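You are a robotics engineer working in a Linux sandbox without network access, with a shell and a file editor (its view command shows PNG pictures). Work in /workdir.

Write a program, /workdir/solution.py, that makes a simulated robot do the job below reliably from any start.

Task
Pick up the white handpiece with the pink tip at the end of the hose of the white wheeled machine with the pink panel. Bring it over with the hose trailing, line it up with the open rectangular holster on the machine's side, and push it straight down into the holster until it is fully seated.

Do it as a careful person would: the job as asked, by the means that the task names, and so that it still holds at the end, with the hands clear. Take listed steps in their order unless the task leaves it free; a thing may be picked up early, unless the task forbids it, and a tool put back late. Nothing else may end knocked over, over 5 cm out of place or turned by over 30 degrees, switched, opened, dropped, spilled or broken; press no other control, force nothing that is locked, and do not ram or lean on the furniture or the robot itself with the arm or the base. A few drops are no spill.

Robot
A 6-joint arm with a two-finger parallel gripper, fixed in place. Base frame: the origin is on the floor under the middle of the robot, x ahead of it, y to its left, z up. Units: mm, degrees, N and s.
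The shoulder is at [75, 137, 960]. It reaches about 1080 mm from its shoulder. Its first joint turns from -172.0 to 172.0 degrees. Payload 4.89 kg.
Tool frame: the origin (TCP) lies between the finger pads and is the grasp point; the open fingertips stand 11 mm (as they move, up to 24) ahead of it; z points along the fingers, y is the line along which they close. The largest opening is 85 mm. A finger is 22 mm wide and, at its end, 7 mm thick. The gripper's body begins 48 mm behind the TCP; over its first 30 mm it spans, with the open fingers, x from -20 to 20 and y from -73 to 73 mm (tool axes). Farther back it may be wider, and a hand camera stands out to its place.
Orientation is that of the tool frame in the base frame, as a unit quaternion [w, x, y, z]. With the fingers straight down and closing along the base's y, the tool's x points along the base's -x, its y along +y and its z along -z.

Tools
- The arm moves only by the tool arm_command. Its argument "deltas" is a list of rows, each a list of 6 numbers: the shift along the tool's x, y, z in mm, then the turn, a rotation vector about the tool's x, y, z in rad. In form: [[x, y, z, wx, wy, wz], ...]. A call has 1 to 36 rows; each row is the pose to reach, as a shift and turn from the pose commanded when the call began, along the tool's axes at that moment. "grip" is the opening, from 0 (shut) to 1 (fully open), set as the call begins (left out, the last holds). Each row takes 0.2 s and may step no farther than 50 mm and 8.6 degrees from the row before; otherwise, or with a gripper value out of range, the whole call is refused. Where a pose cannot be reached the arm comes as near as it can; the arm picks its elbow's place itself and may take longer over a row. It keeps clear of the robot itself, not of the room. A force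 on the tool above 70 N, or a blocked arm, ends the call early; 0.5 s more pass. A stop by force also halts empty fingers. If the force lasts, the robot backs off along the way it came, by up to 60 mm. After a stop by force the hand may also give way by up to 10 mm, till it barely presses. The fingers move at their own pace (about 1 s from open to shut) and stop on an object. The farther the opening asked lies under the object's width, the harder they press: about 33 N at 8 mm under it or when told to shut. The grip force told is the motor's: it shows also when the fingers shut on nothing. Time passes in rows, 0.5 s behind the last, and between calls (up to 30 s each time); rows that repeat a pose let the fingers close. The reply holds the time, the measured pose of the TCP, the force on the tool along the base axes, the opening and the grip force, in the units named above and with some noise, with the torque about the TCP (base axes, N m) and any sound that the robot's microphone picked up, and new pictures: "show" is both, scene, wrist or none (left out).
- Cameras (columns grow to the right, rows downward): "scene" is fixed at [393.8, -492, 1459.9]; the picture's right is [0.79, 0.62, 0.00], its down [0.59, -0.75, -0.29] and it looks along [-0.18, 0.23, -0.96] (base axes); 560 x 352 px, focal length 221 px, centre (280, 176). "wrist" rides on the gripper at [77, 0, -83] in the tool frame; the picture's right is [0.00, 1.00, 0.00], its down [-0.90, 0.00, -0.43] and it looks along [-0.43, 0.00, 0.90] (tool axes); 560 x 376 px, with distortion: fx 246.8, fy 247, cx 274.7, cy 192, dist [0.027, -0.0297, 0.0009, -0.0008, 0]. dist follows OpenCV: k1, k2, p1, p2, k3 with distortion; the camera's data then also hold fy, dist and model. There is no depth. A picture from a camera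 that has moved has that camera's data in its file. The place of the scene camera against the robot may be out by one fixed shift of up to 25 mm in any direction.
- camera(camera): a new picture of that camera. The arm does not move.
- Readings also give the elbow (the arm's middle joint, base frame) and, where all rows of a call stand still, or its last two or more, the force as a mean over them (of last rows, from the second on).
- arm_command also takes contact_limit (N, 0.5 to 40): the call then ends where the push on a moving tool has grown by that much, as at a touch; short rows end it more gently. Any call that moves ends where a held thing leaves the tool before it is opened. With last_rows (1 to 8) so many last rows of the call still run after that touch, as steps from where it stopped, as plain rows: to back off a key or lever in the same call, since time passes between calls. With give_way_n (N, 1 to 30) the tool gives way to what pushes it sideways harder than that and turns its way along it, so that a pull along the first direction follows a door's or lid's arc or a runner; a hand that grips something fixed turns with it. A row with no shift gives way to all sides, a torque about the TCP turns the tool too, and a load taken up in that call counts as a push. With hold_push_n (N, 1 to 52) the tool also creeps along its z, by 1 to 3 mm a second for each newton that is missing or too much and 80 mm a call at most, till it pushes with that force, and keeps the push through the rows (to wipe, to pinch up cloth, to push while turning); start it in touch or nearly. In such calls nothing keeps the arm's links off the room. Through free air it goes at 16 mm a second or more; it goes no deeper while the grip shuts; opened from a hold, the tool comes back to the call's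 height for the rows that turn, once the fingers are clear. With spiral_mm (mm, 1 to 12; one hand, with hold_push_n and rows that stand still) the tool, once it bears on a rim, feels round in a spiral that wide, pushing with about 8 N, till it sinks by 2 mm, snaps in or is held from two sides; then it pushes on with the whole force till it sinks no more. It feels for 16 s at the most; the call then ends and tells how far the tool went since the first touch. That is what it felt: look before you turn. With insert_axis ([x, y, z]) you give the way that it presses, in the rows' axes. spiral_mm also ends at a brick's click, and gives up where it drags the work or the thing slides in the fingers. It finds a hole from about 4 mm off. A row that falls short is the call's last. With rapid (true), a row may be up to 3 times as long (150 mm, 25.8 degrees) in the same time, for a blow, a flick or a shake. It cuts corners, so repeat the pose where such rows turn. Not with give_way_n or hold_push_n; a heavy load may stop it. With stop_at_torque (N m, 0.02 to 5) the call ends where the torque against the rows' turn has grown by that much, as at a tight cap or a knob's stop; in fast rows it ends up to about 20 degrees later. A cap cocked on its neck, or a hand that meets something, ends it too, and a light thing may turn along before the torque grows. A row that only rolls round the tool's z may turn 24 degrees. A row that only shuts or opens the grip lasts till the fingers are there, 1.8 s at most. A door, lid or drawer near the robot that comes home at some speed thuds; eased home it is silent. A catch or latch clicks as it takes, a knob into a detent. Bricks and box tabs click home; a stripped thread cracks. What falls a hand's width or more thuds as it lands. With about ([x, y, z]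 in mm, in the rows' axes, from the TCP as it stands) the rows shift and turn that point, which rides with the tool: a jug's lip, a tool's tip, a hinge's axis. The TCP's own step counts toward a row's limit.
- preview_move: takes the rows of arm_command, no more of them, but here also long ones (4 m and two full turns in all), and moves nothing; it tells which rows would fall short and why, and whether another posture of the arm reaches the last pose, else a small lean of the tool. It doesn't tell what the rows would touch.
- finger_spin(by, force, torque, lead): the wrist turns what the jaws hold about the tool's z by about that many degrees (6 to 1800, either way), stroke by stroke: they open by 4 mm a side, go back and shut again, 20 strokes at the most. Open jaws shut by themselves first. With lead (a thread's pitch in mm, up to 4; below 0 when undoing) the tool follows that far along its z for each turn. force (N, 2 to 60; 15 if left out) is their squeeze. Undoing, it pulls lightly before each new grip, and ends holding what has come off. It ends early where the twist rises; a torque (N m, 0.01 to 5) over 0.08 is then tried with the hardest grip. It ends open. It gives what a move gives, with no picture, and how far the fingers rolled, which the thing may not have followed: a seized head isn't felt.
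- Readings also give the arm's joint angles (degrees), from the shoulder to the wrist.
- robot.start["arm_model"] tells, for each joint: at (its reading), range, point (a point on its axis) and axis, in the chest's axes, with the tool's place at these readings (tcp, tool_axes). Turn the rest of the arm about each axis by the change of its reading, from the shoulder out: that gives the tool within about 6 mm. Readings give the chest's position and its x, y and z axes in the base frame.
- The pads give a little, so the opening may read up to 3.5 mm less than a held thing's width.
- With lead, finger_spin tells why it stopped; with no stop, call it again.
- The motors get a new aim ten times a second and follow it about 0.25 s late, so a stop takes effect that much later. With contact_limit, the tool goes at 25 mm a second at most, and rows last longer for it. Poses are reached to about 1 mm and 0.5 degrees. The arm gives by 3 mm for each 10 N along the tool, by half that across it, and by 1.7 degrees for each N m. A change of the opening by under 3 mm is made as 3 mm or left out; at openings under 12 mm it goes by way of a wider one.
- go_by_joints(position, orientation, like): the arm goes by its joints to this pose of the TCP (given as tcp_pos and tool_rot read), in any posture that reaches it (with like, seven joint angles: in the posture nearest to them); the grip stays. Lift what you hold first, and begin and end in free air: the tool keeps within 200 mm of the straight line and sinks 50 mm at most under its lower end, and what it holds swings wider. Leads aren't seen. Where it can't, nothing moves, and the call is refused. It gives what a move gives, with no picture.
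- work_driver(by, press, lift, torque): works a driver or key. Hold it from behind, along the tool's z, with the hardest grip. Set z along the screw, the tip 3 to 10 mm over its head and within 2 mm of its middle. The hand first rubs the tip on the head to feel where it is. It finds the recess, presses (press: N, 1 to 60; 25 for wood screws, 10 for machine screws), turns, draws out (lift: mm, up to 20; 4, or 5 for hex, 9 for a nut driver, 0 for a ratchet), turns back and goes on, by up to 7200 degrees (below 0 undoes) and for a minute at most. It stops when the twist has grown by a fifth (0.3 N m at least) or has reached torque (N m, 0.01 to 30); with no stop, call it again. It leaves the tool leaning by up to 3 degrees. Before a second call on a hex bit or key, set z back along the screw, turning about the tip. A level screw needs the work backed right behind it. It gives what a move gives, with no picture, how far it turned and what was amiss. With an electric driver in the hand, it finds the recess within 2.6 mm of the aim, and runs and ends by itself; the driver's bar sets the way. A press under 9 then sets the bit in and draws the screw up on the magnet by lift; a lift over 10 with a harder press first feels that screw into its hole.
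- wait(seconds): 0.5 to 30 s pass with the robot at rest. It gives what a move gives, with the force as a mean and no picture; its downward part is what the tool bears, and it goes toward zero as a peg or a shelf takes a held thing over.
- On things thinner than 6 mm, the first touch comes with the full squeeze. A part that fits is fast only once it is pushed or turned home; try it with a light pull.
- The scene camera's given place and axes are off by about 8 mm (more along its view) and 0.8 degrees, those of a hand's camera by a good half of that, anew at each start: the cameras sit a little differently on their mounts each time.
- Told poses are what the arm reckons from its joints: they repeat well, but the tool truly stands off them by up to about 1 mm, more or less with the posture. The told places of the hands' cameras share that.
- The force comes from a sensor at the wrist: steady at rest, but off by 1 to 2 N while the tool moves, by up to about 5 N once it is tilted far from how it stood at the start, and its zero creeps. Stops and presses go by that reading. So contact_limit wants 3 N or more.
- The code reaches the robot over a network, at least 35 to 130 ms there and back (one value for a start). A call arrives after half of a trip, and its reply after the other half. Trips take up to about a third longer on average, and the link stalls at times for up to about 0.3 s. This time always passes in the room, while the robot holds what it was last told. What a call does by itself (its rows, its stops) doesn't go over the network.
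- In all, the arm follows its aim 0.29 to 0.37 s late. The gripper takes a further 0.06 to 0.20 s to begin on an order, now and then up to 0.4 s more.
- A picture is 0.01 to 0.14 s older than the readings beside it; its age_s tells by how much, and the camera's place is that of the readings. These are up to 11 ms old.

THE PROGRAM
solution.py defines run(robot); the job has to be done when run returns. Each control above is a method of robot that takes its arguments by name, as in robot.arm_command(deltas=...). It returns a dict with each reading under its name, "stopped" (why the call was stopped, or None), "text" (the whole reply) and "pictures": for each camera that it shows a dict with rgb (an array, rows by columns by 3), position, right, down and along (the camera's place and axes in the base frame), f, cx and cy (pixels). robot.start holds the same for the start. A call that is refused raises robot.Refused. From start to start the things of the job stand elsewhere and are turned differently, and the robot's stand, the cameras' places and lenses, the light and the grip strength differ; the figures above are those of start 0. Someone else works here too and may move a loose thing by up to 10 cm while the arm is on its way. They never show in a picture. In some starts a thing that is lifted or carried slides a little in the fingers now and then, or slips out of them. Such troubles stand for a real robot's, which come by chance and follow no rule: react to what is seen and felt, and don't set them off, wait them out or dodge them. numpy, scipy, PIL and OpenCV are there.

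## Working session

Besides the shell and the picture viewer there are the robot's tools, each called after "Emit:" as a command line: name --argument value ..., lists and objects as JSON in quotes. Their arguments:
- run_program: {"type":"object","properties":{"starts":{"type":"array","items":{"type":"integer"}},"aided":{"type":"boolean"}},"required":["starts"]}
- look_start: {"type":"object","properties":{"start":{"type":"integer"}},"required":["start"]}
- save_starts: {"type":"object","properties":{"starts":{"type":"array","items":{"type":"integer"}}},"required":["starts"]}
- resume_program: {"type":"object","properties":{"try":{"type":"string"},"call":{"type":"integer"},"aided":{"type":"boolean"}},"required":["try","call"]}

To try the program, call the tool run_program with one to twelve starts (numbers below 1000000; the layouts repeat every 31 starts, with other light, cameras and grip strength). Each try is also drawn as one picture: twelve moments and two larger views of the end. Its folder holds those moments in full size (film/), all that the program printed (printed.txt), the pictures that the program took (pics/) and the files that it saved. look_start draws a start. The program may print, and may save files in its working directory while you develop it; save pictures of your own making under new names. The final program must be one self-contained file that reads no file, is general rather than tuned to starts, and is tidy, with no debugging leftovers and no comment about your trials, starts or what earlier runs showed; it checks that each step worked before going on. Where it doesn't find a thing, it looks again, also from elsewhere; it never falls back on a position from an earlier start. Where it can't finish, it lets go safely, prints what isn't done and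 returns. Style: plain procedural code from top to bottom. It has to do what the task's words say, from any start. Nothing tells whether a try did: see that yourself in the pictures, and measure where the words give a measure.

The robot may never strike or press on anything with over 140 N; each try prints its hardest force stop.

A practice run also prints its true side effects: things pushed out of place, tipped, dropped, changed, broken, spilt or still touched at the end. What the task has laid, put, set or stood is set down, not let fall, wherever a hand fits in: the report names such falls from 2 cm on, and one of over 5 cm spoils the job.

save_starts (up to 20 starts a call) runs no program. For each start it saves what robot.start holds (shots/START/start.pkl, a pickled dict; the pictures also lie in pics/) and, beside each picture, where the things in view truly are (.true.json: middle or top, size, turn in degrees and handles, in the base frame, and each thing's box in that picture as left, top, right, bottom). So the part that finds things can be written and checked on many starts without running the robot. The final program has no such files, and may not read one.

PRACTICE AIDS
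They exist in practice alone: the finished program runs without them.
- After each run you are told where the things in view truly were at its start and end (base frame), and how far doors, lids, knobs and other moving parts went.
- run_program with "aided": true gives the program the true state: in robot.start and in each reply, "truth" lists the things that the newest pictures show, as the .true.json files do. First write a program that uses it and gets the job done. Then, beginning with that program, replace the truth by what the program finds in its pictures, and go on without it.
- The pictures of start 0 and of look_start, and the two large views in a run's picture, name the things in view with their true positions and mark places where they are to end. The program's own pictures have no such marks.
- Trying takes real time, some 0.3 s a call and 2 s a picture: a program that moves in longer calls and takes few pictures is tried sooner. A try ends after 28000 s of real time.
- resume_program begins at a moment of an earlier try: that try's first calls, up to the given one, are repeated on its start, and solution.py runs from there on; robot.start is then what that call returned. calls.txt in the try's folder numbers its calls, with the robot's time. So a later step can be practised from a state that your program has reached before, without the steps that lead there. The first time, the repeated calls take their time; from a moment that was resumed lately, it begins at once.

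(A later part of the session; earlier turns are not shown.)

Emit:
run_program --starts '[0,3,8]' --aided true

```text
start 0: the program ran to its end; ended at 80 s after 43 calls; force stops 0; side effects: none; picture: runs/015_start0/film.png
truly, at the start (base frame, mm): light pulse handpiece middle [666.0, -407.0, 712.0], turned 67.0 degrees; handpiece holster top [674.0, -191.0, 779.0], turned -90.0 degrees; light pulse machine plus button middle [575.0, 69.0, 789.0], slid to -0.0 (shut 0.0, open 4.0); light pulse machine minus button middle [575.0, 109.0, 789.0], slid to -0.0 (shut 0.0, open 4.0); light pulse machine ready button middle [575.0, -41.0, 789.0], slid to -0.0 (shut 0.0, open 4.0)
truly, at the end (base frame, mm): light pulse handpiece middle [678.0, -195.0, 829.0], turned -84.0 degrees; handpiece holster top [676.0, -191.0, 779.0], turned -90.0 degrees; handpiece trigger button middle [661.0, -197.0, 834.0], slid to -0.0 (shut 0.0, open 4.0); light pulse machine ready button middle [576.0, -42.0, 789.0], slid to -0.0 (shut 0.0, open 4.0); handpiece hose middle [586.0, -238.0, 723.0]; light pulse machine plus button middle [576.0, 68.0, 789.0], slid to -0.0 (shut 0.0, open 4.0); light pulse machine minus button middle [576.0, 108.0, 789.0], slid to -0.0 (shut 0.0, open 4.0)
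truly, parts that move: light pulse machine plus button slides from 0 (shut) to 4 (open) mm: -0 at the start, -0 to -0 on the way, -0 at the end; light pulse machine minus button slides from 0 (shut) to 4 (open) mm: -0 at the start, -0 to -0 on the way, -0 at the end; light pulse machine ready button slides from 0 (shut) to 4 (open) mm: -0 at the start, -0 to -0 on the way, -0 at the end; handpiece trigger button slides from 0 (shut) to 4 (open) mm: -0 at the start, -0 to -0 on the way, -0 at the end; stool seat turns from 0 (shut) to 360 (open) degrees: -0 at the start, -0 to -0 on the way, -0 at the end
The handpiece is seated in its holster.

start 3: the program ran to its end; ended at 81 s after 43 calls; force stops 0; side effects: none; picture: runs/015_start3/film.png
truly, at the start (base frame, mm): light pulse handpiece middle [801.0, -388.0, 712.0], turned -11.0 degrees; handpiece holster top [664.0, -148.0, 779.0], turned -84.0 degrees; charging dock middle [-3044.0, -881.0, 894.0], turned -106.0 degrees; light pulse machine ready button middle [549.0, -10.0, 789.0], slid to -0.0 (shut 0.0, open 4.0); light pulse machine plus button middle [537.0, 99.0, 789.0], slid to -0.0 (shut 0.0, open 4.0); light pulse machine minus button middle [533.0, 139.0, 789.0], slid to -0.0 (shut 0.0, open 4.0); handpiece hose middle [604.0, -344.0, 686.0]
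truly, at the end (base frame, mm): light pulse handpiece middle [669.0, -151.0, 829.0], turned 91.0 degrees; handpiece holster top [664.0, -148.0, 779.0], turned -84.0 degrees; charging dock middle [-3044.0, -881.0, 894.0], turned -106.0 degrees; handpiece trigger button middle [686.0, -151.0, 834.0], slid to -0.0 (shut 0.0, open 4.0); handpiece hose middle [692.0, -196.0, 725.0]; light pulse machine ready button middle [549.0, -10.0, 789.0], slid to -0.0 (shut 0.0, open 4.0); light pulse machine plus button middle [537.0, 99.0, 789.0], slid to -0.0 (shut 0.0, open 4.0); light pulse machine minus button middle [533.0, 139.0, 789.0], slid to -0.0 (shut 0.0, open 4.0)
truly, parts that move: light pulse machine ready button slides from 0 (shut) to 4 (open) mm: -0 at the start, -0 to -0 on the way, -0 at the end; light pulse machine plus button slides from 0 (shut) to 4 (open) mm: -0 at the start, -0 to -0 on the way, -0 at the end; light pulse machine minus button slides from 0 (shut) to 4 (open) mm: -0 at the start, -0 to -0 on the way, -0 at the end; handpiece trigger button slides from 0 (shut) to 4 (open) mm: -0 at the start, -0 to -0 on the way, -0 at the end
The handpiece is seated in its holster.

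start 8: the program ran to its end; ended at 83 s after 42 calls; force stops 0; side effects: none; picture: runs/015_start8/film.png
truly, at the start (base frame, mm): light pulse handpiece middle [739.0, -356.0, 712.0], turned -80.0 degrees; handpiece holster top [680.0, -191.0, 779.0], turned -87.0 degrees; charging dock middle [-2939.0, -662.0, 894.0], turned 40.0 degrees; light pulse machine minus button middle [567.0, 103.0, 789.0], slid to -0.0 (shut 0.0, open 4.0); light pulse machine plus button middle [568.0, 63.0, 789.0], slid to -0.0 (shut 0.0, open 4.0); light pulse machine ready button middle [573.0, -46.0, 789.0], slid to -0.0 (shut 0.0, open 4.0)
truly, at the end (base frame, mm): light pulse handpiece middle [686.0, -192.0, 831.0], turned -82.0 degrees; handpiece holster top [683.0, -191.0, 779.0], turned -87.0 degrees; charging dock middle [-2939.0, -662.0, 894.0], turned 40.0 degrees; handpiece trigger button middle [669.0, -194.0, 836.0], slid to -0.0 (shut 0.0, open 4.0); light pulse machine ready button middle [575.0, -48.0, 789.0], slid to -0.0 (shut 0.0, open 4.0); light pulse machine plus button middle [570.0, 62.0, 789.0], slid to -0.0 (shut 0.0, open 4.0); light pulse machine minus button middle [567.0, 102.0, 789.0], slid to -0.0 (shut 0.0, open 4.0); handpiece hose middle [495.0, -179.0, 636.0]
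truly, parts that move: light pulse machine minus button slides from 0 (shut) to 4 (open) mm: -0 at the start, -0 to -0 on the way, -0 at the end; light pulse machine plus button slides from 0 (shut) to 4 (open) mm: -0 at the start, -0 to -0 on the way, -0 at the end; light pulse machine ready button slides from 0 (shut) to 4 (open) mm: -0 at the start, -0 to -0 on the way, -0 at the end; handpiece trigger button slides from 0 (shut) to 4 (open) mm: -0 at the start, -0 to -0 on the way, -0 at the end
Not done: the handpiece is not fully seated.
```

```bash
cd /workdir; cat runs/015_start8/out.txt; sed -n '/> grasp/,$p' runs/015_start0/out.txt
```

```text
> measure_machine
  #1 t3 [  0.1 170.  280.2] y3 F[ 0.2 -0.3  0.2] T[-3 -2  1] w85.3  
  #2 look hp[  51.5 -162.7  -67. ] yaw 7 tilt 0 holster[0.1 4.9]
  #3 t6 [ 19.7 259.6 260.2] y-83 F[-0.1 -0.1  0.1] T[ 3 -1  1] w85.3  
  #4 look hp[  51.5 -162.7  -67. ] yaw 7 tilt 0 holster[0.1 4.9]
  #5 t10 [ 30.5 170.8 239.4] y-162 F[ 0.1 -0.2  0. ] T[ 5 -2  1] w85.3  
  #6 look hp[  51.5 -162.7  -67. ] yaw 7 tilt 0 holster[0.1 4.9]
< measure_machine True M[ 679.4 -191.1] 2.5 mount[ 2.6  1.7 -2.5][ 0.3 -0.3  0.1]
> find_handpiece
  #7 t15 [   1.7 -201.9  250. ] y-5 F[-0.2  0.4  0. ] T[-7 -4  1] w85.3  
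  #8 t16 [  -0.3 -220.   250.2] y2 F[-0.   0.   0.1] T[ 1 -2  1] w85.3  
  #9 look hp[  52.5 -167.3  -67. ] yaw 8 tilt 0 up[0 0] holster[0.6 0. ]
< find_handpiece pose[  51.8 -168.2  -68.7][ 8. -0.  0.]  
< plan_turn 10.488493118677807 flip 0 end 0
> grasp
  #10 t19 [  84.4 -163.6   73.9] y10 F[ 0.2  0.2 -0.1] T[-2 -1  1] w85.3  
  #11 look hp[  52.5 -167.3  -67. ] yaw 8 tilt 0 up[0 0] holster[0.6 0. ]
  #12 t20 [  84.5 -163.9    5.5] y10 F[ 0.   0.2 -0.1] T[-7  1  1] w85.3  
  #13 look hp[  52.5 -167.3  -67. ] yaw 8 tilt 0 up[0 0] holster[0.6 0. ]
  #14 t24 [  85.3 -163.5  -54.1] y10 F[-0.2  0.2  0.3] T[-3 -2  2] w85.3  
  #15 t27 [  85.3 -163.7  -53.9] y10 F[-0.2  0.   0.1] T[-2 -2  1] w50.0  
< grasp True 
> carry
  #16 t29 [  85.7 -163.1   -9.3] y10 F[-0.3  0.6 -6.8] T[ -4 -34  -6] w50.0  
  #17 t31 [  43.3 -270.    -8.6] y3 F[-0.3  1.4 -7.1] T[  3 -36 -27] w50.0  
  #18 t34 [  43.4 -270.   157.9] y2 F[-0.6  1.9 -8.5] T[  0 -78 -29] w50.0  
  #19 t37 [  38.  -135.   158.7] y3 F[-0.3  0.1 -8.8] T[-27 -80   8] w50.0  
  #20 t40 [ 32.5  -0.7 158.1] y3 F[-0.4 -1.6 -9.1] T[-47 -85  40] w50.0  
< carry True 
> insert
  #21 look hp[ -1.4  -0.9 140. ] yaw 1 tilt 8 up[-9  0] holster[0.6 0. ]
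  < follow_machine None M[ 680.1 -191.4] 2.6 mount[ 2.6  1.7 -2.5][ 0.3 -0.3  0.1]
  < find_in_hand pose[ -1.3  -0.2 141.3][ 0.4 10.4 -0.2] 
  #22 t42 [ 22.7  -0.3 121.5] y3 F[-0.  -1.6 -8.2] T[-43 -65  37] w50.0  
  #23 look hp[-11.1  -0.1 104. ] yaw 0 tilt 8 up[-8  0] holster[-0.1  0.4]
  < follow_machine None M[ 680.1 -191.3] 2.6 mount[ 2.6  1.7 -2.5][ 0.3 -0.3  0.1]
  < find_in_hand pose[-10.7  -0.1 105.4][ 0.4 10.9 -0.3] 
  #24 t44 [ 22.6   0.  121.3] y2 F[-0.1 -1.5 -8. ] T[-48 -71  37] w50.0  
  #25 t47 [23.   0.7 81.1] y3 F[ 2.1 -1.  -6.8] T[-51 -61  34] w50.0  
  #26 t48 [29.   0.2 73.3] y3 F[-1.5 -0.6  1.7] T[-45  57  33] w50.0  
  #27 t50 [36.8 -0.8 62.7] y3 F[-6.1  0.6 17.2] T[-71  36  29] w50.0  
  #28 look hp[ 3.9 -0.8 50. ] yaw 0 tilt 0 up[0 0] holster[-0.1  0.3]
  < find_in_hand pose[ 4.1 -0.7 49.4][-0.3  1.2 -0.9] 
< insert True 
> push_home
  #29 t54 [38.9 -1.3 62.7] y3 F[-6.4  1.6 39.6] T[-5  5 44] w50.0  
  #30 t58 [39.4 -1.4 62.7] y3 F[-5.6  1.8 42.4] T[ 3 15 51] w50.0  
  #31 t62 [39.7 -1.4 62.6] y3 F[-5.4  1.6 42.2] T[ 8 14 56] w50.0  
  #32 t65 [37.1 -0.6 62.5] y3 F[ 0.4 -1.8  2.8] T[-28  -8  31] w50.0  
< push_home False 
> release
  #33 t68 [37.2 -0.3 63.1] y3 F[-0.3  0.5 -0.2] T[-1 -7  1] w55.6  
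  #34 t70 [37.5 -0.9 63.3] y3 F[-0.3  0.5  0.6] T[-4  3  1] w62.8  
  #35 t71 [36.3  0.2 73.4] y3 F[-0.3  0.3 -0.3] T[-5 -1  0] w62.8  
  #36 t73 [36.4  0.2 73.4] y3 F[-0.3 -0.  -0.3] T[-1 -1  0] w72.9  
  #37 t77 [ 35.7  -0.2 203.9] y3 F[-0.4  0.2 -0.3] T[-1 -3  0] w72.9  
  #38 t79 [ 35.7  -0.2 203.8] y3 F[-0.3  0.2 -0.4] T[-2 -5  0] w85.3  
< release None 
> look_in_holster
  #39 t81 [ -9.5   0.3 205. ] y2 F[-0.6  0.1  0.1] T[1 4 0] w85.3  
  #40 look hp[ 5.9 -0.9 52. ] yaw 5 tilt 5 up[-1  5] holster[2.9 0.2]
  #41 t83 [ 79.7   0.1 205.2] y3 F[0.2 0.  0. ] T[ 3 -4  1] w85.3  
  #42 look hp[ 5.9 -0.9 52. ] yaw 5 tilt 5 up[-1  5] holster[2.9 0.2]
  < follow_machine None M[ 682.8 -191.9] 2.9 mount[ 2.6  1.7 -2.5][ 0.3 -0.3  0.1]
< look_in_holster pose[ 3.4 -0.6 51.2][ 5.1  1.  -5.7] 
> grasp
  #10 t18 [ -37.4 -204.1   75.3] y-23 F[-0.1  0.5  0.3] T[-5  2  2] w85.1  
  #11 look hp[  -7.2 -216.5  -67. ] yaw 157 tilt 0 up[0 0] holster[-0.1 -0.5]
  #12 t20 [ -36.4 -203.7    4.8] y-23 F[0.  0.5 0.2] T[-2  8  1] w85.1  
  #13 look hp[  -7.2 -216.5  -67. ] yaw 157 tilt 0 up[0 0] holster[-0.1 -0.5]
  #14 t23 [ -37.4 -204.5  -54.1] y-23 F[0.3 0.3 0.5] T[-4  5  2] w85.1  
  #15 t26 [ -37.3 -204.4  -54. ] y-24 F[0.2 0.4 0.4] T[-4  7  0] w49.9  
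< grasp True 
> carry
  #16 t28 [ -37.7 -204.8   -8.8] y-23 F[ 0.5  0.1 -6.8] T[  6 -32  10] w49.9  
  #17 t31 [ -13.7 -213.    -9.8] y-62 F[ 4.3  1.  -6.2] T[  8 -50  47] w49.9  
  #18 t34 [  16.9 -237.3   -8.3] y-102 F[ 5.4  4.  -4. ] T[ 17 -49  32] w49.9  
  #19 t36 [  35.5 -249.5   -8.1] y-141 F[ 2.   5.4 -3.7] T[ 25 -23   8] w49.9  
  #20 t39 [  43.2 -270.    -8.9] y-180 F[-1.1  4.  -3.7] T[16 16 11] w49.9  
  #21 t42 [  44.6 -268.7  156.7] y-180 F[-0.9  2.6 -6.8] T[ 67 -22  -1] w49.9  
  #22 t44 [  36.1 -136.7  156.4] y-180 F[-1.1  0.5 -6.5] T[26 -6 22] w49.9  
  #23 t47 [ 33.8   0.  157.2] y-180 F[-0.4 -1.5 -6.5] T[ 10 -22  39] w49.9  
< carry True 
> insert
  #24 look hp[  0.9  -0.5 138. ] yaw 0 tilt 11 holster[-0.1 -0.5]
  < follow_machine None M[ 674.3 -191. ] -0.2 mount[-0.2 -0.8 -3.5][ 0.9 -0.3 -0. ]
  < find_in_hand pose[ -0.1  -0.4 140.3][ 0.2  8.4 -0. ] 
  #25 t49 [ 25.2  -0.2 118.6] y-180 F[-0.6 -1.2 -6. ] T[ -8 -12  41] w49.9  
  #26 look hp[-7.3 -0.1 99. ] yaw 0 tilt 11 holster[-0.3 -0. ]
  < follow_machine None M[ 674.1 -191.2] -0.2 mount[-0.2 -0.8 -3.5][ 0.9 -0.3 -0. ]
  < find_in_hand pose[ -7.6   0.1 100. ][-0.2  9.8  0. ] 
  #27 t51 [ 23.8   0.4 122.5] y-180 F[-0.5 -1.4 -6.7] T[ -4 -13  42] w49.9  
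  #28 t54 [22.8 -0.2 84.1] y-180 F[ 0.2 -1.3 -1.5] T[-12  25  42] w49.9  
  #29 t55 [29.6 -0.1 72.7] y-180 F[-2.1 -1.3 -1.2] T[-8 44 37] w49.9  
  #30 t57 [35.4  0.2 63.2] y-180 F[-3.4 -0.7  6.1] T[-30  24  37] w49.9  
  #31 look hp[ 3.9  0.2 50. ] yaw 0 tilt 0 holster[-0.1  0.2]
  < find_in_hand pose[ 3.  -0.2 50.6][ 0.3 -0.4  0. ] 
< insert True 
> push_home
  #32 t61 [38.7 -0.2 59.7] y-180 F[-6.4  1.5 38.6] T[30 27 50] w49.9  
  #33 t63 [36.3 -0.1 59.7] y-180 F[-0.6 -0.8  4.3] T[ -8 -22  42] w49.9  
< push_home True 
> release
  #34 t65 [36.   0.1 59.3] y-180 F[ 0.1 -1.8  0.3] T[12  0  4] w54.7  
  #35 t68 [36.   0.1 59.3] y-180 F[-0.3 -0.9  0.4] T[ 9 -4  1] w62.1  
  #36 t69 [36.2  0.2 71. ] y-180 F[ 0.1 -0.3 -0.2] T[ 5  1 -1] w62.1  
  #37 t71 [36.3  0.2 71. ] y-180 F[-0.1 -0.2 -0.1] T[ 1 -1 -1] w72.0  
  #38 t75 [ 36.5   0.  201.1] y-180 F[-0.5 -0.1 -0.1] T[ 1 -8 -1] w72.0  
  #39 t77 [ 36.5   0.  201.1] y-180 F[-0.5 -0.2 -0.3] T[ 3 -6 -1] w84.9  
< release None 
> look_in_holster
  #40 t78 [  9.7   0.2 204.9] y-180 F[-0.4 -0.5  0.3] T[10  3 -1] w84.9  
  #41 look hp[ 3.9 -3.8 50. ] yaw 6 tilt 0 up[0 0] holster[1.9 0.2]
  #42 t80 [-80.1   0.2 204.8] y-181 F[-0.4 -0.4  0.1] T[4 3 0] w84.9  
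  #43 look hp[ 3.9 -3.8 50. ] yaw 6 tilt 0 up[0 0] holster[1.9 0.2]
  < follow_machine None M[ 675.9 -191.2] 0.0 mount[-0.2 -0.8 -3.5][ 0.9 -0.3 -0. ]
< look_in_holster pose[ 1.6 -4.1 49.4][ 5.8  0.7 -0.2] 
```

View /workdir/runs/015_start8/film.png

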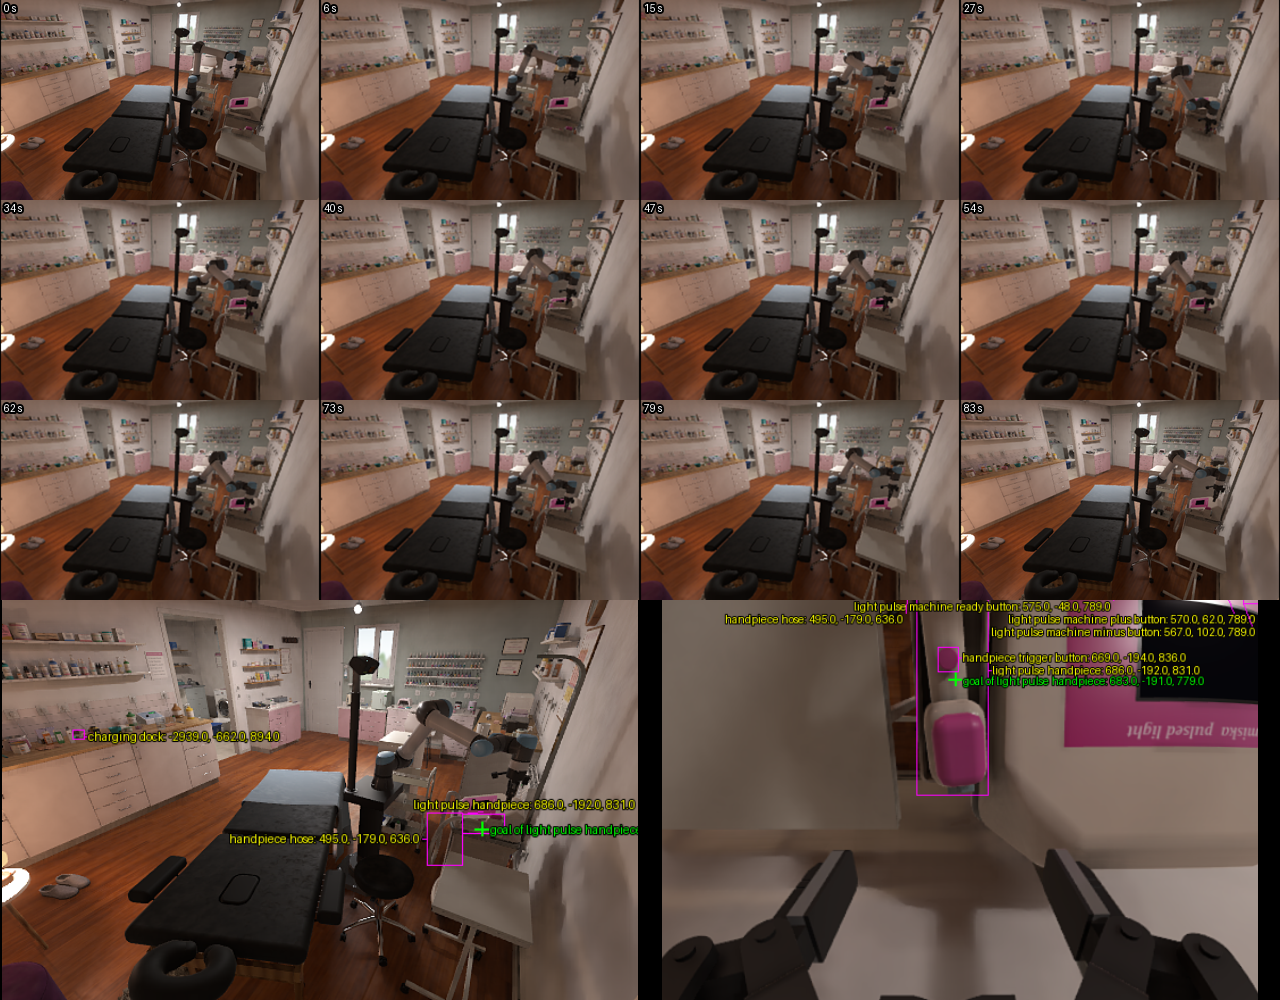

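```bash
cd /workdir && cat dev/part1.py
```

```text
"""Take the handpiece off its table and seat it in the holster of the light-pulse machine.

Everything is found with the wrist camera. The pink panel and its screen give the machine's
holster and the error of the camera's mount; the pink cap and trigger give the handpiece.
Poses are 4 x 4 matrices; units are mm, degrees and N.
"""
import itertools
from types import SimpleNamespace

import cv2
import numpy as np
from scipy.optimize import least_squares
from scipy.spatial.transform import Rotation


# ---------------------------------------------------------------- frames

def frame(place=(0, 0, 0), yaw=0.0, pitch=0.0, roll=0.0):
    """A pose; a positive pitch raises its x axis."""
    pose = np.eye(4)
    pose[:3, :3] = Rotation.from_euler("ZYX", [yaw, -pitch, roll], degrees=True).as_matrix()
    pose[:3, 3] = place
    return pose


def angles(pose):
    """The yaw, pitch and roll of a pose."""
    return Rotation.from_matrix(pose[:3, :3]).as_euler("ZYX", degrees=True) * [1, -1, 1]


def apply(pose, points):
    return np.asarray(points, float) @ pose[:3, :3].T + pose[:3, 3]


def relative(base, pose):
    return np.linalg.inv(base) @ pose


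def wrap(angle, lowest=-180.0):
    return (angle - lowest) % 360 + lowest


# ---------------------------------------------------------------- shapes

def on_panel(xs, ys, lifts=(0,)):
    return np.array([[x, y, 47 + 0.371 * x + lift] for x in xs for y in ys for lift in lifts])


def rounded_ring(middle, half_length, half_width, radius, height):
    return [[middle + i * (half_length - radius + radius * np.cos(t)),
             j * (half_width - radius + radius * np.sin(t)), height]
            for t in np.radians([0, 30, 60, 90]) for i in (1, -1) for j in (1, -1)]


# The machine's frame lies in the middle of the holster's floor, x along the holster toward the
# machine's back, y toward the machine.
HOLSTER_HEIGHT = 779.0
SCREEN = on_panel((-63.8, 17.8), (156.9, 286.9), (0, 0.7))
PANEL = on_panel((-119.6, 53.5), (97.3, 346.6))

# The handpiece's frame lies in the middle of its underside, x toward the head, z up.
CAP = np.array(rounded_ring(48.1, 26.0, 18.6, 11.5, 84.6) + rounded_ring(48.7, 27.7, 19.5, 12.2, 89.2)
               + rounded_ring(48.6, 26.3, 17.9, 10.1, 96.2) + rounded_ring(48.4, 21.1, 13.1, 5.2, 100.4))
TRIGGER = np.array(rounded_ring(-16.6, 8, 8, 8, 56.4) + rounded_ring(-16.6, 8, 8, 8, 60.1))
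WINDOW = np.array(list(itertools.product((83.8, 90.4), (-11.7, 11.7), (33.9, 73.0))))
CAP_AREA = 1950.0
CLEAR_SLOPE = 0.52  # farther down in the wrist picture the hand hides things

# A model lists convex parts, the nearest first: corners, colour map, and the least drop of that
# map across the part's outline (below zero for a rise).
MACHINE = [(SCREEN, "pink", -8), (PANEL, "pink", 8)]
HANDPIECE = [(CAP, "tint", 0.08), (TRIGGER, "tint", 0.08)]


# ---------------------------------------------------------------- pictures

def make_view(picture):
    rgb = cv2.GaussianBlur(picture["rgb"].astype(np.float32), (0, 0), 0.8)
    pink, grey = rgb @ np.float32([0.35, -1, 0.65]), rgb.mean(2)
    camera = frame(picture["position"])
    axes = np.array([picture["right"], picture["down"], picture["along"]], float).T
    camera[:3, :3] = Rotation.from_matrix(axes).as_matrix()
    lens = np.array([[picture["f"], 0, picture["cx"]], [0, picture.get("fy", picture["f"]), picture["cy"]], [0, 0, 1.0]])
    return dict(pink=pink, tint=pink / (grey + 15), blue=rgb @ np.float32([-1, 0.5, 0.5]) / (grey + 15), grey=grey,
                camera=camera, lens=lens, f=picture["f"], dist=np.array(picture.get("dist", np.zeros(5)), float))


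def project(view, mount, pose, points):
    """Where a thing's points appear, as undistorted slopes from the camera's axis."""
    seen = apply(relative(view["camera"] @ mount, pose), points)
    return seen[..., :2] / np.maximum(seen[..., 2:], 5)


def sample(view, colour, slopes):
    """A colour map's values at these slopes; NaN outside the picture."""
    x, y = slopes[..., 0], slopes[..., 1]
    k1, k2, p1, p2, k3 = view["dist"]
    r2 = np.minimum(x * x + y * y, 2.5)
    gain = 1 + r2 * (k1 + r2 * (k2 + r2 * k3))
    (fx, _, cx), (_, fy, cy), _ = view["lens"]
    columns = cx + fx * (x * gain + 2 * p1 * x * y + p2 * (r2 + 2 * x * x))
    rows = cy + fy * (y * gain + 2 * p2 * x * y + p1 * (r2 + 2 * y * y))
    return cv2.remap(view[colour], np.float32(columns), np.float32(rows), cv2.INTER_LINEAR,
                     borderMode=cv2.BORDER_CONSTANT, borderValue=float("nan"))


def outlines(view, mask, least_area):
    """The outlines of a mask's patches that lie wholly in the picture, as slopes, largest first."""
    mask = cv2.morphologyEx(np.uint8(mask), cv2.MORPH_OPEN, np.ones((3, 3), np.uint8))
    found = []
    contours = cv2.findContours(mask, cv2.RETR_EXTERNAL, cv2.CHAIN_APPROX_NONE)[0]
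    for contour in sorted(contours, key=cv2.contourArea, reverse=True):
        x, y, width, height = cv2.boundingRect(contour)
        whole = x > 0 and y > 0 and x + width < mask.shape[1] and y + height < mask.shape[0]
        if whole and cv2.contourArea(contour) >= least_area:
            found.append(cv2.undistortPoints(np.float64(contour), view["lens"], view["dist"])[:, 0])
    return found


def at_height(view, mount, slopes, height):
    """Where the rays with these slopes reach a height."""
    camera = view["camera"] @ mount
    rays = np.insert(slopes, 2, 1, axis=-1) @ camera[:3, :3].T
    return camera[:3, 3] + rays * (height - camera[2, 3]) / np.minimum(rays[..., 2:], -1e-3)


def hull(points):
    """The corners, sides and outward normals of the convex outline of flat points."""
    corners = points[cv2.convexHull(np.float32(points), returnPoints=False).ravel()]
    sides = np.roll(corners, -1, 0) - corners
    normals = sides[:, ::-1] * [1, -1] / (np.linalg.norm(sides, axis=1, keepdims=True) + 1e-12)
    return corners, sides, normals


def outside(shape, points):
    """How far points lie outside the convex outline of a flat shape."""
    corners, _, normals = hull(shape)
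    return (points @ normals.T - (corners * normals).sum(1)).max(1)


def trace(view, shape, colour, drop, reach, covers):
    """Edge points within reach (px) of a shape's outline, and the number of places looked at."""
    corners, sides, normals = hull(shape)
    ends = np.r_[0, np.cumsum(np.linalg.norm(sides, axis=1))]
    along = np.arange(0, ends[-1], max(3 / view["f"], ends[-1] / 160))
    side = np.searchsorted(ends, along, "right") - 1
    places = corners[side] + sides[side] * ((along - ends[side]) / np.diff(ends)[side])[:, None]
    normals = normals[side] / view["f"]
    steps = np.arange(-reach - 1.5, reach + 1.6, 0.5)
    profiles = sample(view, colour, places[:, None] + normals[:, None] * steps[:, None])
    visible = np.isfinite(profiles[:, len(steps) // 2]) & (places[:, 1] < CLEAR_SLOPE)
    for cover in covers:
        visible &= outside(cover, places) > 3 / view["f"]
    drops = np.nan_to_num(profiles[:, :-4] - profiles[:, 4:]) / drop
    best = drops[:, 1:-1].argmax(1) + 1
    before, peak, after = (drops[np.arange(len(best)), best + k] for k in (-1, 0, 1))
    offsets = steps[best + 2] + 0.25 * (after - before) / np.maximum(2 * peak - before - after, 1e-6)
    if colour == "tint":
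        offsets += 0.5  # dividing by the brightness draws an edge toward the darker, pink side
    good = visible & (peak > 1) & (peak >= before) & (peak >= after)
    return (places + normals * offsets[:, None])[good], visible.sum()


def fit(marks, pose, mount, slack, blur):
    """Lay outlines on marks (view, corners, points), heeding little what is off by over blur px.

    slack tells how far the pose may well be out in x, y, z, yaw, pitch and roll, and, with six
    numbers more, the camera's mount. Returns the pose, the mount and each point's miss in px.
    """
    slack = np.r_[slack, np.zeros(12 - len(slack))]

    def shifted(shares):
        shift = np.zeros(12)
        shift[slack > 0] = shares * slack[slack > 0]
        return pose @ frame(shift[:3], *shift[3:6]), mount @ frame(shift[6:9], *shift[9:])

    def misses(new_pose, new_mount):
        return np.concatenate([outside(project(view, new_mount, new_pose, corners), points) * view["f"]
                               for view, corners, points in marks])

    def costs(shares):
        miss = misses(*shifted(shares)) / blur
        return np.r_[np.sign(miss) * np.sqrt(np.log1p(miss * miss)), shares]

    result = shifted(least_squares(costs, np.zeros(np.count_nonzero(slack)), max_nfev=25, ftol=1e-4).x)
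    return *result, misses(*result)


def refine(views, model, pose, mount, slack, reaches=(10, 5, 3)):
    """Fit a model to the edges near it. Returns pose, mount and the share of its outline found."""
    for reach in reaches:
        marks, looked = [], 0
        for view in views:
            shapes = [project(view, mount, pose, corners) for corners, _, _ in model]
            for k, (corners, colour, drop) in enumerate(model):
                points, count = trace(view, shapes[k], colour, drop, reach, shapes[:k])
                marks.append((view, corners, points))
                looked += count
        if sum(len(points) for _, _, points in marks) < 25:
            return pose, mount, 0.0
        pose, mount, misses = fit(marks, pose, mount, slack, reach / 4)
    return pose, mount, np.sum(np.abs(misses) < 1.5) / looked


def spot_machine(view):
    """The machine's frame from a dark screen set in pink, or None."""
    mount, slack = np.eye(4), (40, 40, 0, 20, 0, 0)
    middle = SCREEN.mean(0)
    pink = view["tint"] > 0.2
    if pink.sum() < 500:
        return None
    best, best_share = None, 0.5
    for outline in outlines(view, ~pink & (view["grey"] < 0.35 * np.median(view["grey"][pink])), 300):
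        flat = at_height(view, mount, outline, HOLSTER_HEIGHT + middle[2])
        centre, size, turn = cv2.minAreaRect(np.float32(flat[:, :2]))
        if not (45 < min(size) < 130 and 100 < max(size) < 190):
            continue
        for yaw in turn + 90 * np.arange(4):
            guess = frame([*centre, HOLSTER_HEIGHT], yaw) @ frame([-middle[0], -middle[1], 0])
            guess = fit([(view, SCREEN, outline[::3])], guess, mount, slack, 4)[0]
            guess, _, share = refine([view], MACHINE, guess, mount, (10, 10, 4, 5, 1, 1))
            if share > best_share:
                best, best_share = frame([*guess[:2, 3], HOLSTER_HEIGHT], angles(guess)[0]), share
    return best


def spot_handpiece(view, mount, lean=0):
    """The handpiece's frame from a pink cap with the trigger behind it, or None."""
    camera = view["camera"] @ mount
    patches = outlines(view, view["tint"] > 0.25, 12)[:12]
    areas = [cv2.contourArea(np.float32(hull(patch)[0])) for patch in patches]
    cap_middle, trigger_middle = CAP.mean(0), TRIGGER.mean(0)
    slack = (30, 30, 30, 15, lean, lean)
    best, best_share = None, 0.6
    for (cap, cap_area), (trigger, trigger_area) in itertools.permutations(zip(patches, areas), 2):
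        if not 0.02 < trigger_area / cap_area < 0.22:
            continue
        ray = np.r_[cap.mean(0), 1]
        head = apply(camera, ray * np.sqrt(CAP_AREA / cap_area * np.linalg.norm(ray)))
        axis = head - at_height(view, mount, trigger.mean(0), head[2] - cap_middle[2] + trigger_middle[2])
        if not 35 < np.linalg.norm(axis[:2]) < 100:
            continue
        guess = frame(head, np.degrees(np.arctan2(axis[1], axis[0]))) @ frame(-cap_middle)
        guess = fit([(view, CAP, cap[::2]), (view, TRIGGER, trigger)], guess, mount, slack, 3)[0]
        guess, _, share = refine([view], HANDPIECE, guess, mount, slack, (4, 3))
        if share > best_share:
            best, best_share = guess, share
    return best


def hose_score(view, mount, piece, side):
    """How well the picture shows a tube that curls from the tail to the left (1) or right (-1)."""
    along = np.arange(0, 240, 4.0)
    curls = itertools.product(np.radians(np.arange(90, 200, 8)), np.geomspace(15, 130, 14), np.arange(5, 55, 6))
    bend, ease, lead = np.array(list(curls)).T[..., None]
    heading = bend * (1 - np.exp(-np.maximum(along - lead, 0) / ease))
    x, y = -90 - 4 * np.cumsum(np.cos(heading), 1), 4 * np.cumsum(np.sin(heading), 1)
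    z = np.broadcast_to(15 + 26 * np.exp(-along / 90), x.shape)

    def contrast(offset):
        lines = [np.stack([x + k * np.sin(heading), side * (y + k * np.cos(heading)), z], -1)
                 for k in (offset - 2.5, offset + 2.5)]
        inner, outer = (np.log(sample(view, "grey", project(view, mount, piece, line)) + 10) for line in lines)
        return np.tanh(np.abs(cv2.blur(np.nan_to_num(outer - inner), (7, 1))) / 0.15)

    return (np.sqrt(contrast(11) * contrast(-11)) - 0.5 * contrast(0))[:, 8:].mean(1).max()
```

```bash
cd /workdir && cat dev/part2.py
```

```text
# ---------------------------------------------------------------- the arm

GRIP = np.array([33.0, 0, 63])  # where the fingers take the head, in the handpiece's frame
TAIL, NOSE = -85.0, 78.0        # the ends of the handpiece's underside
TRAVEL_HEIGHT = 1050.0          # clear of the machine and its hose mast
STILL = [0.0] * 6


def tool_pose(job):
    pose = frame(job.now["tcp_pos"])
    pose[:3, :3] = Rotation.from_quat(np.roll(job.now["tool_rot"], -1)).as_matrix()
    return pose


def hand_place(job):
    return np.array(job.now["tcp_pos"], float)


def hand_yaw(job):
    """The hand's heading, which points away from its camera, with whole turns of the wrist."""
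    joints = job.now["joint angles"]
    return wrap(angles(tool_pose(job))[0] - 180, joints[0] - joints[-1] - 180)


def command(job, rows, **options):
    """Run rows; tells whether they ran to their end."""
    job.now = job.robot.arm_command(deltas=rows, **options)
    return not job.now["stopped"]


def move(job, place, yaw=None, step=40, turn=8, rest=2, **options):
    """Go straight to a place, fingers down; tells whether the hand got there."""
    yaw = hand_yaw(job) if yaw is None else yaw
    for _ in range(12):
        start, start_yaw = tool_pose(job), hand_yaw(job)
        shift = place - start[:3, 3]
        count = int(np.ceil(max(np.linalg.norm(shift) / step, abs(yaw - start_yaw) / turn, 1)))
        rows = []
        for share in np.arange(1, min(count, 20) + 1) / count:
            goal = relative(start, frame(start[:3, 3] + share * shift, start_yaw + share * (yaw - start_yaw) + 180, 0, 180))
            rows.append([*goal[:3, 3].tolist(), *Rotation.from_matrix(goal[:3, :3]).as_rotvec().tolist()])
        if not command(job, rows + rows[-1:] * rest * (count <= 20), **options):
            return False
        if count <= 20:
            break
    return np.linalg.norm(place - hand_place(job)) < 10 and abs(yaw - hand_yaw(job)) < 5


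def rise(job, height, **options):
    return move(job, hand_place(job) + [0, 0, height], **options)


def travel(job, place, yaw):
    """Go to a place with an empty hand: up, across and down."""
    if np.linalg.norm((place - hand_place(job))[:2]) > 130 or abs(yaw - hand_yaw(job)) > 30:
        if hand_place(job)[2] < TRAVEL_HEIGHT - 60:
            rise(job, TRAVEL_HEIGHT - hand_place(job)[2], rest=0)
        if place[2] < TRAVEL_HEIGHT - 60 and not move(job, np.r_[place[:2], TRAVEL_HEIGHT - 50], yaw, rest=0):
            return False
    return move(job, place, yaw)


def set_opening(job, width):
    command(job, [STILL] * 5, grip=width / 85)


def look(job):
    return make_view(job.robot.camera(camera="wrist")["pictures"]["wrist"])


def look_from(job, place, yaw):
    """A picture from a place and heading in the machine's frame."""
    travel(job, apply(job.machine, place), angles(job.machine)[0] + yaw)
    return look(job)


# ---------------------------------------------------------------- finding things

def measure_machine(job, guess):
    """Seeing the panel from three sides tells its place apart from the camera's mounting error."""
    job.machine = guess
    views = [look_from(job, place, yaw) for place, yaw in
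             (((0, 170, 280), 0), ((20, 260, 260), -85), ((30, 170, 240), -165))]
    slack = (8, 8, 0, 2, 0, 0, 2.5, 2.5, 2.5, 0.3, 0.3, 0.3)
    job.machine, mount, share = refine(views, MACHINE, guess, np.eye(4), slack, (12, 6, 3, 3))
    if share > 0.5:
        job.mount = mount
    return share > 0.5


def find_machine(job):
    guess = spot_machine(make_view(job.robot.start["pictures"]["wrist"]))
    if guess is not None and measure_machine(job, guess):
        return True
    for x, y in itertools.product((620, 450, 720), (-50, -300, 200, -550, 450)):
        travel(job, np.array([x, y, TRAVEL_HEIGHT]), 0)
        guess = spot_machine(look(job))
        if guess is not None and measure_machine(job, guess):
            return True
    return False


def follow_machine(job, view):
    """The machine is on wheels, so its place is taken anew from what shows of the panel."""
    pose, _, share = refine([view], MACHINE, job.machine, job.mount, (6, 6, 0, 0.7, 0, 0), (16, 6, 3))
    if share > 0.4:
        job.machine = pose


def find_handpiece(job):
    """The handpiece's pose and the picture it was found in, looking from several sides."""
    for x, y, yaw in ((0, -220, 0), (80, -220, -165), (60, -130, -90), (-120, -150, 0), (60, -400, 0), (40, 0, 0)):
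        view = look_from(job, (x, y, 250), yaw)
        piece = spot_handpiece(view, job.mount)
        if piece is not None:
            return piece, view
    return None, None


def find_in_hand(job, view):
    """The pose of the held handpiece, which may have pivoted or slid between the pads, or None."""
    model = [(CAP - GRIP, "tint", 0.08),
             (WINDOW - GRIP, "blue", 0.04) if job.flip else (TRIGGER - GRIP, "tint", 0.08)]
    as_taken = tool_pose(job) @ frame(yaw=180 + job.flip, roll=180)
    best, best_share = None, 0.5
    for (x, z), pitch in itertools.product(((0, 0), (0, -9), (8, 0), (-8, 0)), (0, 10, -10, 20, -20, 30, -32, -44)):
        guess = as_taken @ frame((x, 0, z), pitch=pitch)
        pose, _, share = refine([view], model, guess, job.mount, (4, 1, 4, 1, 15, 1), (20, 8, 4))
        if share > best_share:
            best, best_share = pose @ frame(-GRIP), share
        if best_share > 0.8:
            break
    return best


def end_heights(job, piece):
    """How far the tail and the nose stand over the holster's floor."""
    return apply(relative(job.machine, piece), [[TAIL, 0, 0], [NOSE, 0, 0]])[:, 2]


def in_holster(job, piece):
    x, y, _ = relative(job.machine, piece)[:3, 3]
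    return abs(x) < 25 and abs(y) < 12 and abs(end_heights(job, piece).min()) < 14


# ---------------------------------------------------------------- the steps

def plan_turn(job, piece, view):
    """Choose the way round that leaves the springy hose trailing clear of the machine's side.

    The holster takes the handpiece either way round. Sets job.flip (180 where the camera has to
    be on the head's side for the wrist's range) and the hand's heading over the holster, and
    returns its heading for the grasp.
    """
    heading = wrap(angles(relative(job.machine, piece))[0], -115)
    job.flip, job.end_yaw = (0 if heading < 35 else 180), 0
    if heading > 205 or (heading > 115 and hose_score(view, job.mount, piece, -1) > hose_score(view, job.mount, piece, 1)):
        job.end_yaw = -180
    return angles(job.machine)[0] + heading - job.flip


def holding(job):
    return 46 < job.now["gripper_width"] < 55


def grasp(job, piece, yaw):
    """Come down on the head, following it if it has been moved, and shut the fingers on it."""
    height = 130
    for _ in range(8):
        if not travel(job, apply(piece, GRIP) + [0, 0, height], yaw):
            return False
        view = look(job)
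        seen, _, share = refine([view], HANDPIECE, piece, job.mount, (8, 8, 8, 4, 0, 0))
        if share < 0.6:
            seen = spot_handpiece(view, job.mount)
        if seen is None and height == 130:
            return False
        if seen is None:
            height = 130
            continue
        turned = wrap(angles(seen)[0] - yaw - job.flip)
        moved = np.linalg.norm(apply(seen, GRIP) - apply(piece, GRIP))
        if abs(turned) > 25:
            return False
        piece, yaw = seen, yaw + turned
        if height == 60 and moved < 5:
            break
        height = 60 if moved < 25 else 130
    else:
        return False
    if move(job, apply(piece, GRIP), yaw, step=10, rest=1, contact_limit=8):
        command(job, [STILL] * 7, grip=0)
        job.route = [(hand_place(job), yaw)]
        return holding(job)
    return False


def carry_to(job, place, yaw, **options):
    """One leg with the handpiece in hand, noted so that it can be gone back along."""
    arrived = move(job, place, yaw, turn=5, **options)
    job.route.append((hand_place(job), hand_yaw(job)))
    return arrived and holding(job)


def carry(job):
    """Turn the handpiece low over its table, then raise it and bring it over the holster."""
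    start, start_yaw = job.route[0]
    end_yaw = angles(job.machine)[0] + job.end_yaw

    def to_grip(yaw):
        return apply(frame(yaw=yaw + job.flip), [GRIP[0], 0, 0])

    lifted = start + [0, 0, 45]
    if not carry_to(job, lifted, start_yaw, step=12):
        return False
    middle = lifted - to_grip(start_yaw)
    beside = np.r_[apply(job.machine, (10, -270, 0))[:2], lifted[2]]
    legs = int(np.ceil(abs(end_yaw - start_yaw) / 45 + 1e-6))
    for share in np.arange(1, legs + 1) / legs:
        yaw = start_yaw + share * (end_yaw - start_yaw)
        if not carry_to(job, middle + min(1, 2 * share) * (beside - middle) + to_grip(yaw), yaw, step=15):
            return False
    return all(carry_to(job, apply(job.machine, (x, y, GRIP[2] + 95)) + to_grip(end_yaw), end_yaw, step=20)
               for x, y in ((10, -270), (5, -135), (0, 0)))


def insert(job):
    """Line up and lower it. If it hangs askew, its low end goes in first and the floor levels it."""
    def over_floor(height, pitch):
        end = np.array([TAIL if pitch > 0 else NOSE, 0, 0])
        seat = job.machine @ frame(yaw=job.end_yaw + job.flip)
        return apply(seat @ frame(end + [0, 0, height], pitch=pitch), grip - end)

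    for _ in range(6):
        view = look(job)
        follow_machine(job, view)
        piece = find_in_hand(job, view)
        if piece is None or not holding(job):
            return False
        pitch, grip = angles(piece)[1], relative(piece, tool_pose(job))[:3, 3] * [1, 0, 1]
        yaw = angles(job.machine)[0] + job.end_yaw
        lined_up = np.linalg.norm(over_floor(40, pitch) - hand_place(job)) < 6
        if not move(job, over_floor(40, pitch), yaw, step=10):
            return False
        if not lined_up:
            continue
        move(job, over_floor(0, pitch), yaw, step=4, rest=0, contact_limit=15)
        if hand_place(job)[2] < over_floor(15, pitch)[2]:
            if abs(pitch) > 3:
                move(job, over_floor(0, pitch / 2), yaw, step=4, rest=0, contact_limit=25)
            move(job, over_floor(-4, 0), yaw, step=4, rest=0, contact_limit=25)
            piece = find_in_hand(job, look(job))
            if piece is not None and in_holster(job, piece):
                return True
        move(job, over_floor(55, pitch), yaw, step=10)
    return False


def push_home(job):
    """Push straight down till the full force has come, then ease off."""
    for _ in range(3):
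        command(job, [STILL] * 16, hold_push_n=50)
        pushed = job.now["wrist_force"][2] > 44
        if pushed:
            break
    command(job, [STILL] * 10, hold_push_n=4)
    return pushed


def release(job):
    """Let go without spreading the fingers against the machine's side, and lift the hand clear."""
    set_opening(job, 55)
    set_opening(job, 62)
    rise(job, 12, step=3, rest=0)
    set_opening(job, 72)
    rise(job, 130, step=10)
    set_opening(job, 85)


def put_back(job):
    """Go back the way it came, which unwinds the hose, and set down whatever is still held."""
    if job.route and job.now["gripper_width"] > 25:
        for place, yaw in job.route[:0:-1]:
            move(job, place, yaw, step=20, turn=5, rest=0)
        move(job, job.route[0][0], job.route[0][1], step=8, rest=0, contact_limit=10)
    job.route = []
    release(job)


def look_in_holster(job):
    """The pose of the handpiece near the holster from two places, or None."""
    yaw = job.end_yaw
    ahead = 1 if yaw == 0 else -1
    views = [look_from(job, (ahead * x, 0, 205), yaw) for x in (-10, 80)]
    follow_machine(job, views[0])
    for view in views:
        piece = spot_handpiece(view, job.mount, lean=10)
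        if piece is not None:
            return refine(views, HANDPIECE, piece, job.mount, (5, 5, 5, 5, 8, 8), (8, 4, 3))[0]
    return None


def do_job(job):
    """Returns what is left undone, or None."""
    if not find_machine(job):
        return "the machine was not found"
    problem = None
    for _ in range(6):
        piece, view = find_handpiece(job)
        if piece is None:
            return "the handpiece was not found"
        if not (grasp(job, piece, plan_turn(job, piece, view)) and carry(job) and insert(job)):
            problem = "the handpiece could not be brought into the holster"
            put_back(job)
            continue
        pushed = push_home(job)
        job.route = []
        release(job)
        piece = look_in_holster(job)
        if piece is not None and in_holster(job, piece):
            return None if pushed and end_heights(job, piece).mean() < 6 else "the handpiece is not fully seated"
        problem = "the handpiece did not stay in the holster"
    return problem


def run(robot):
    job = SimpleNamespace(robot=robot, now=robot.start, mount=np.eye(4), machine=None, route=[], flip=0, end_yaw=0)
    try:
        problem = do_job(job)
    except robot.Refused as refusal:
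        problem = f"a move was refused: {refusal}"
        put_back(job)
    print(f"Not done: {problem}." if problem else "The handpiece is seated in its holster.")
```

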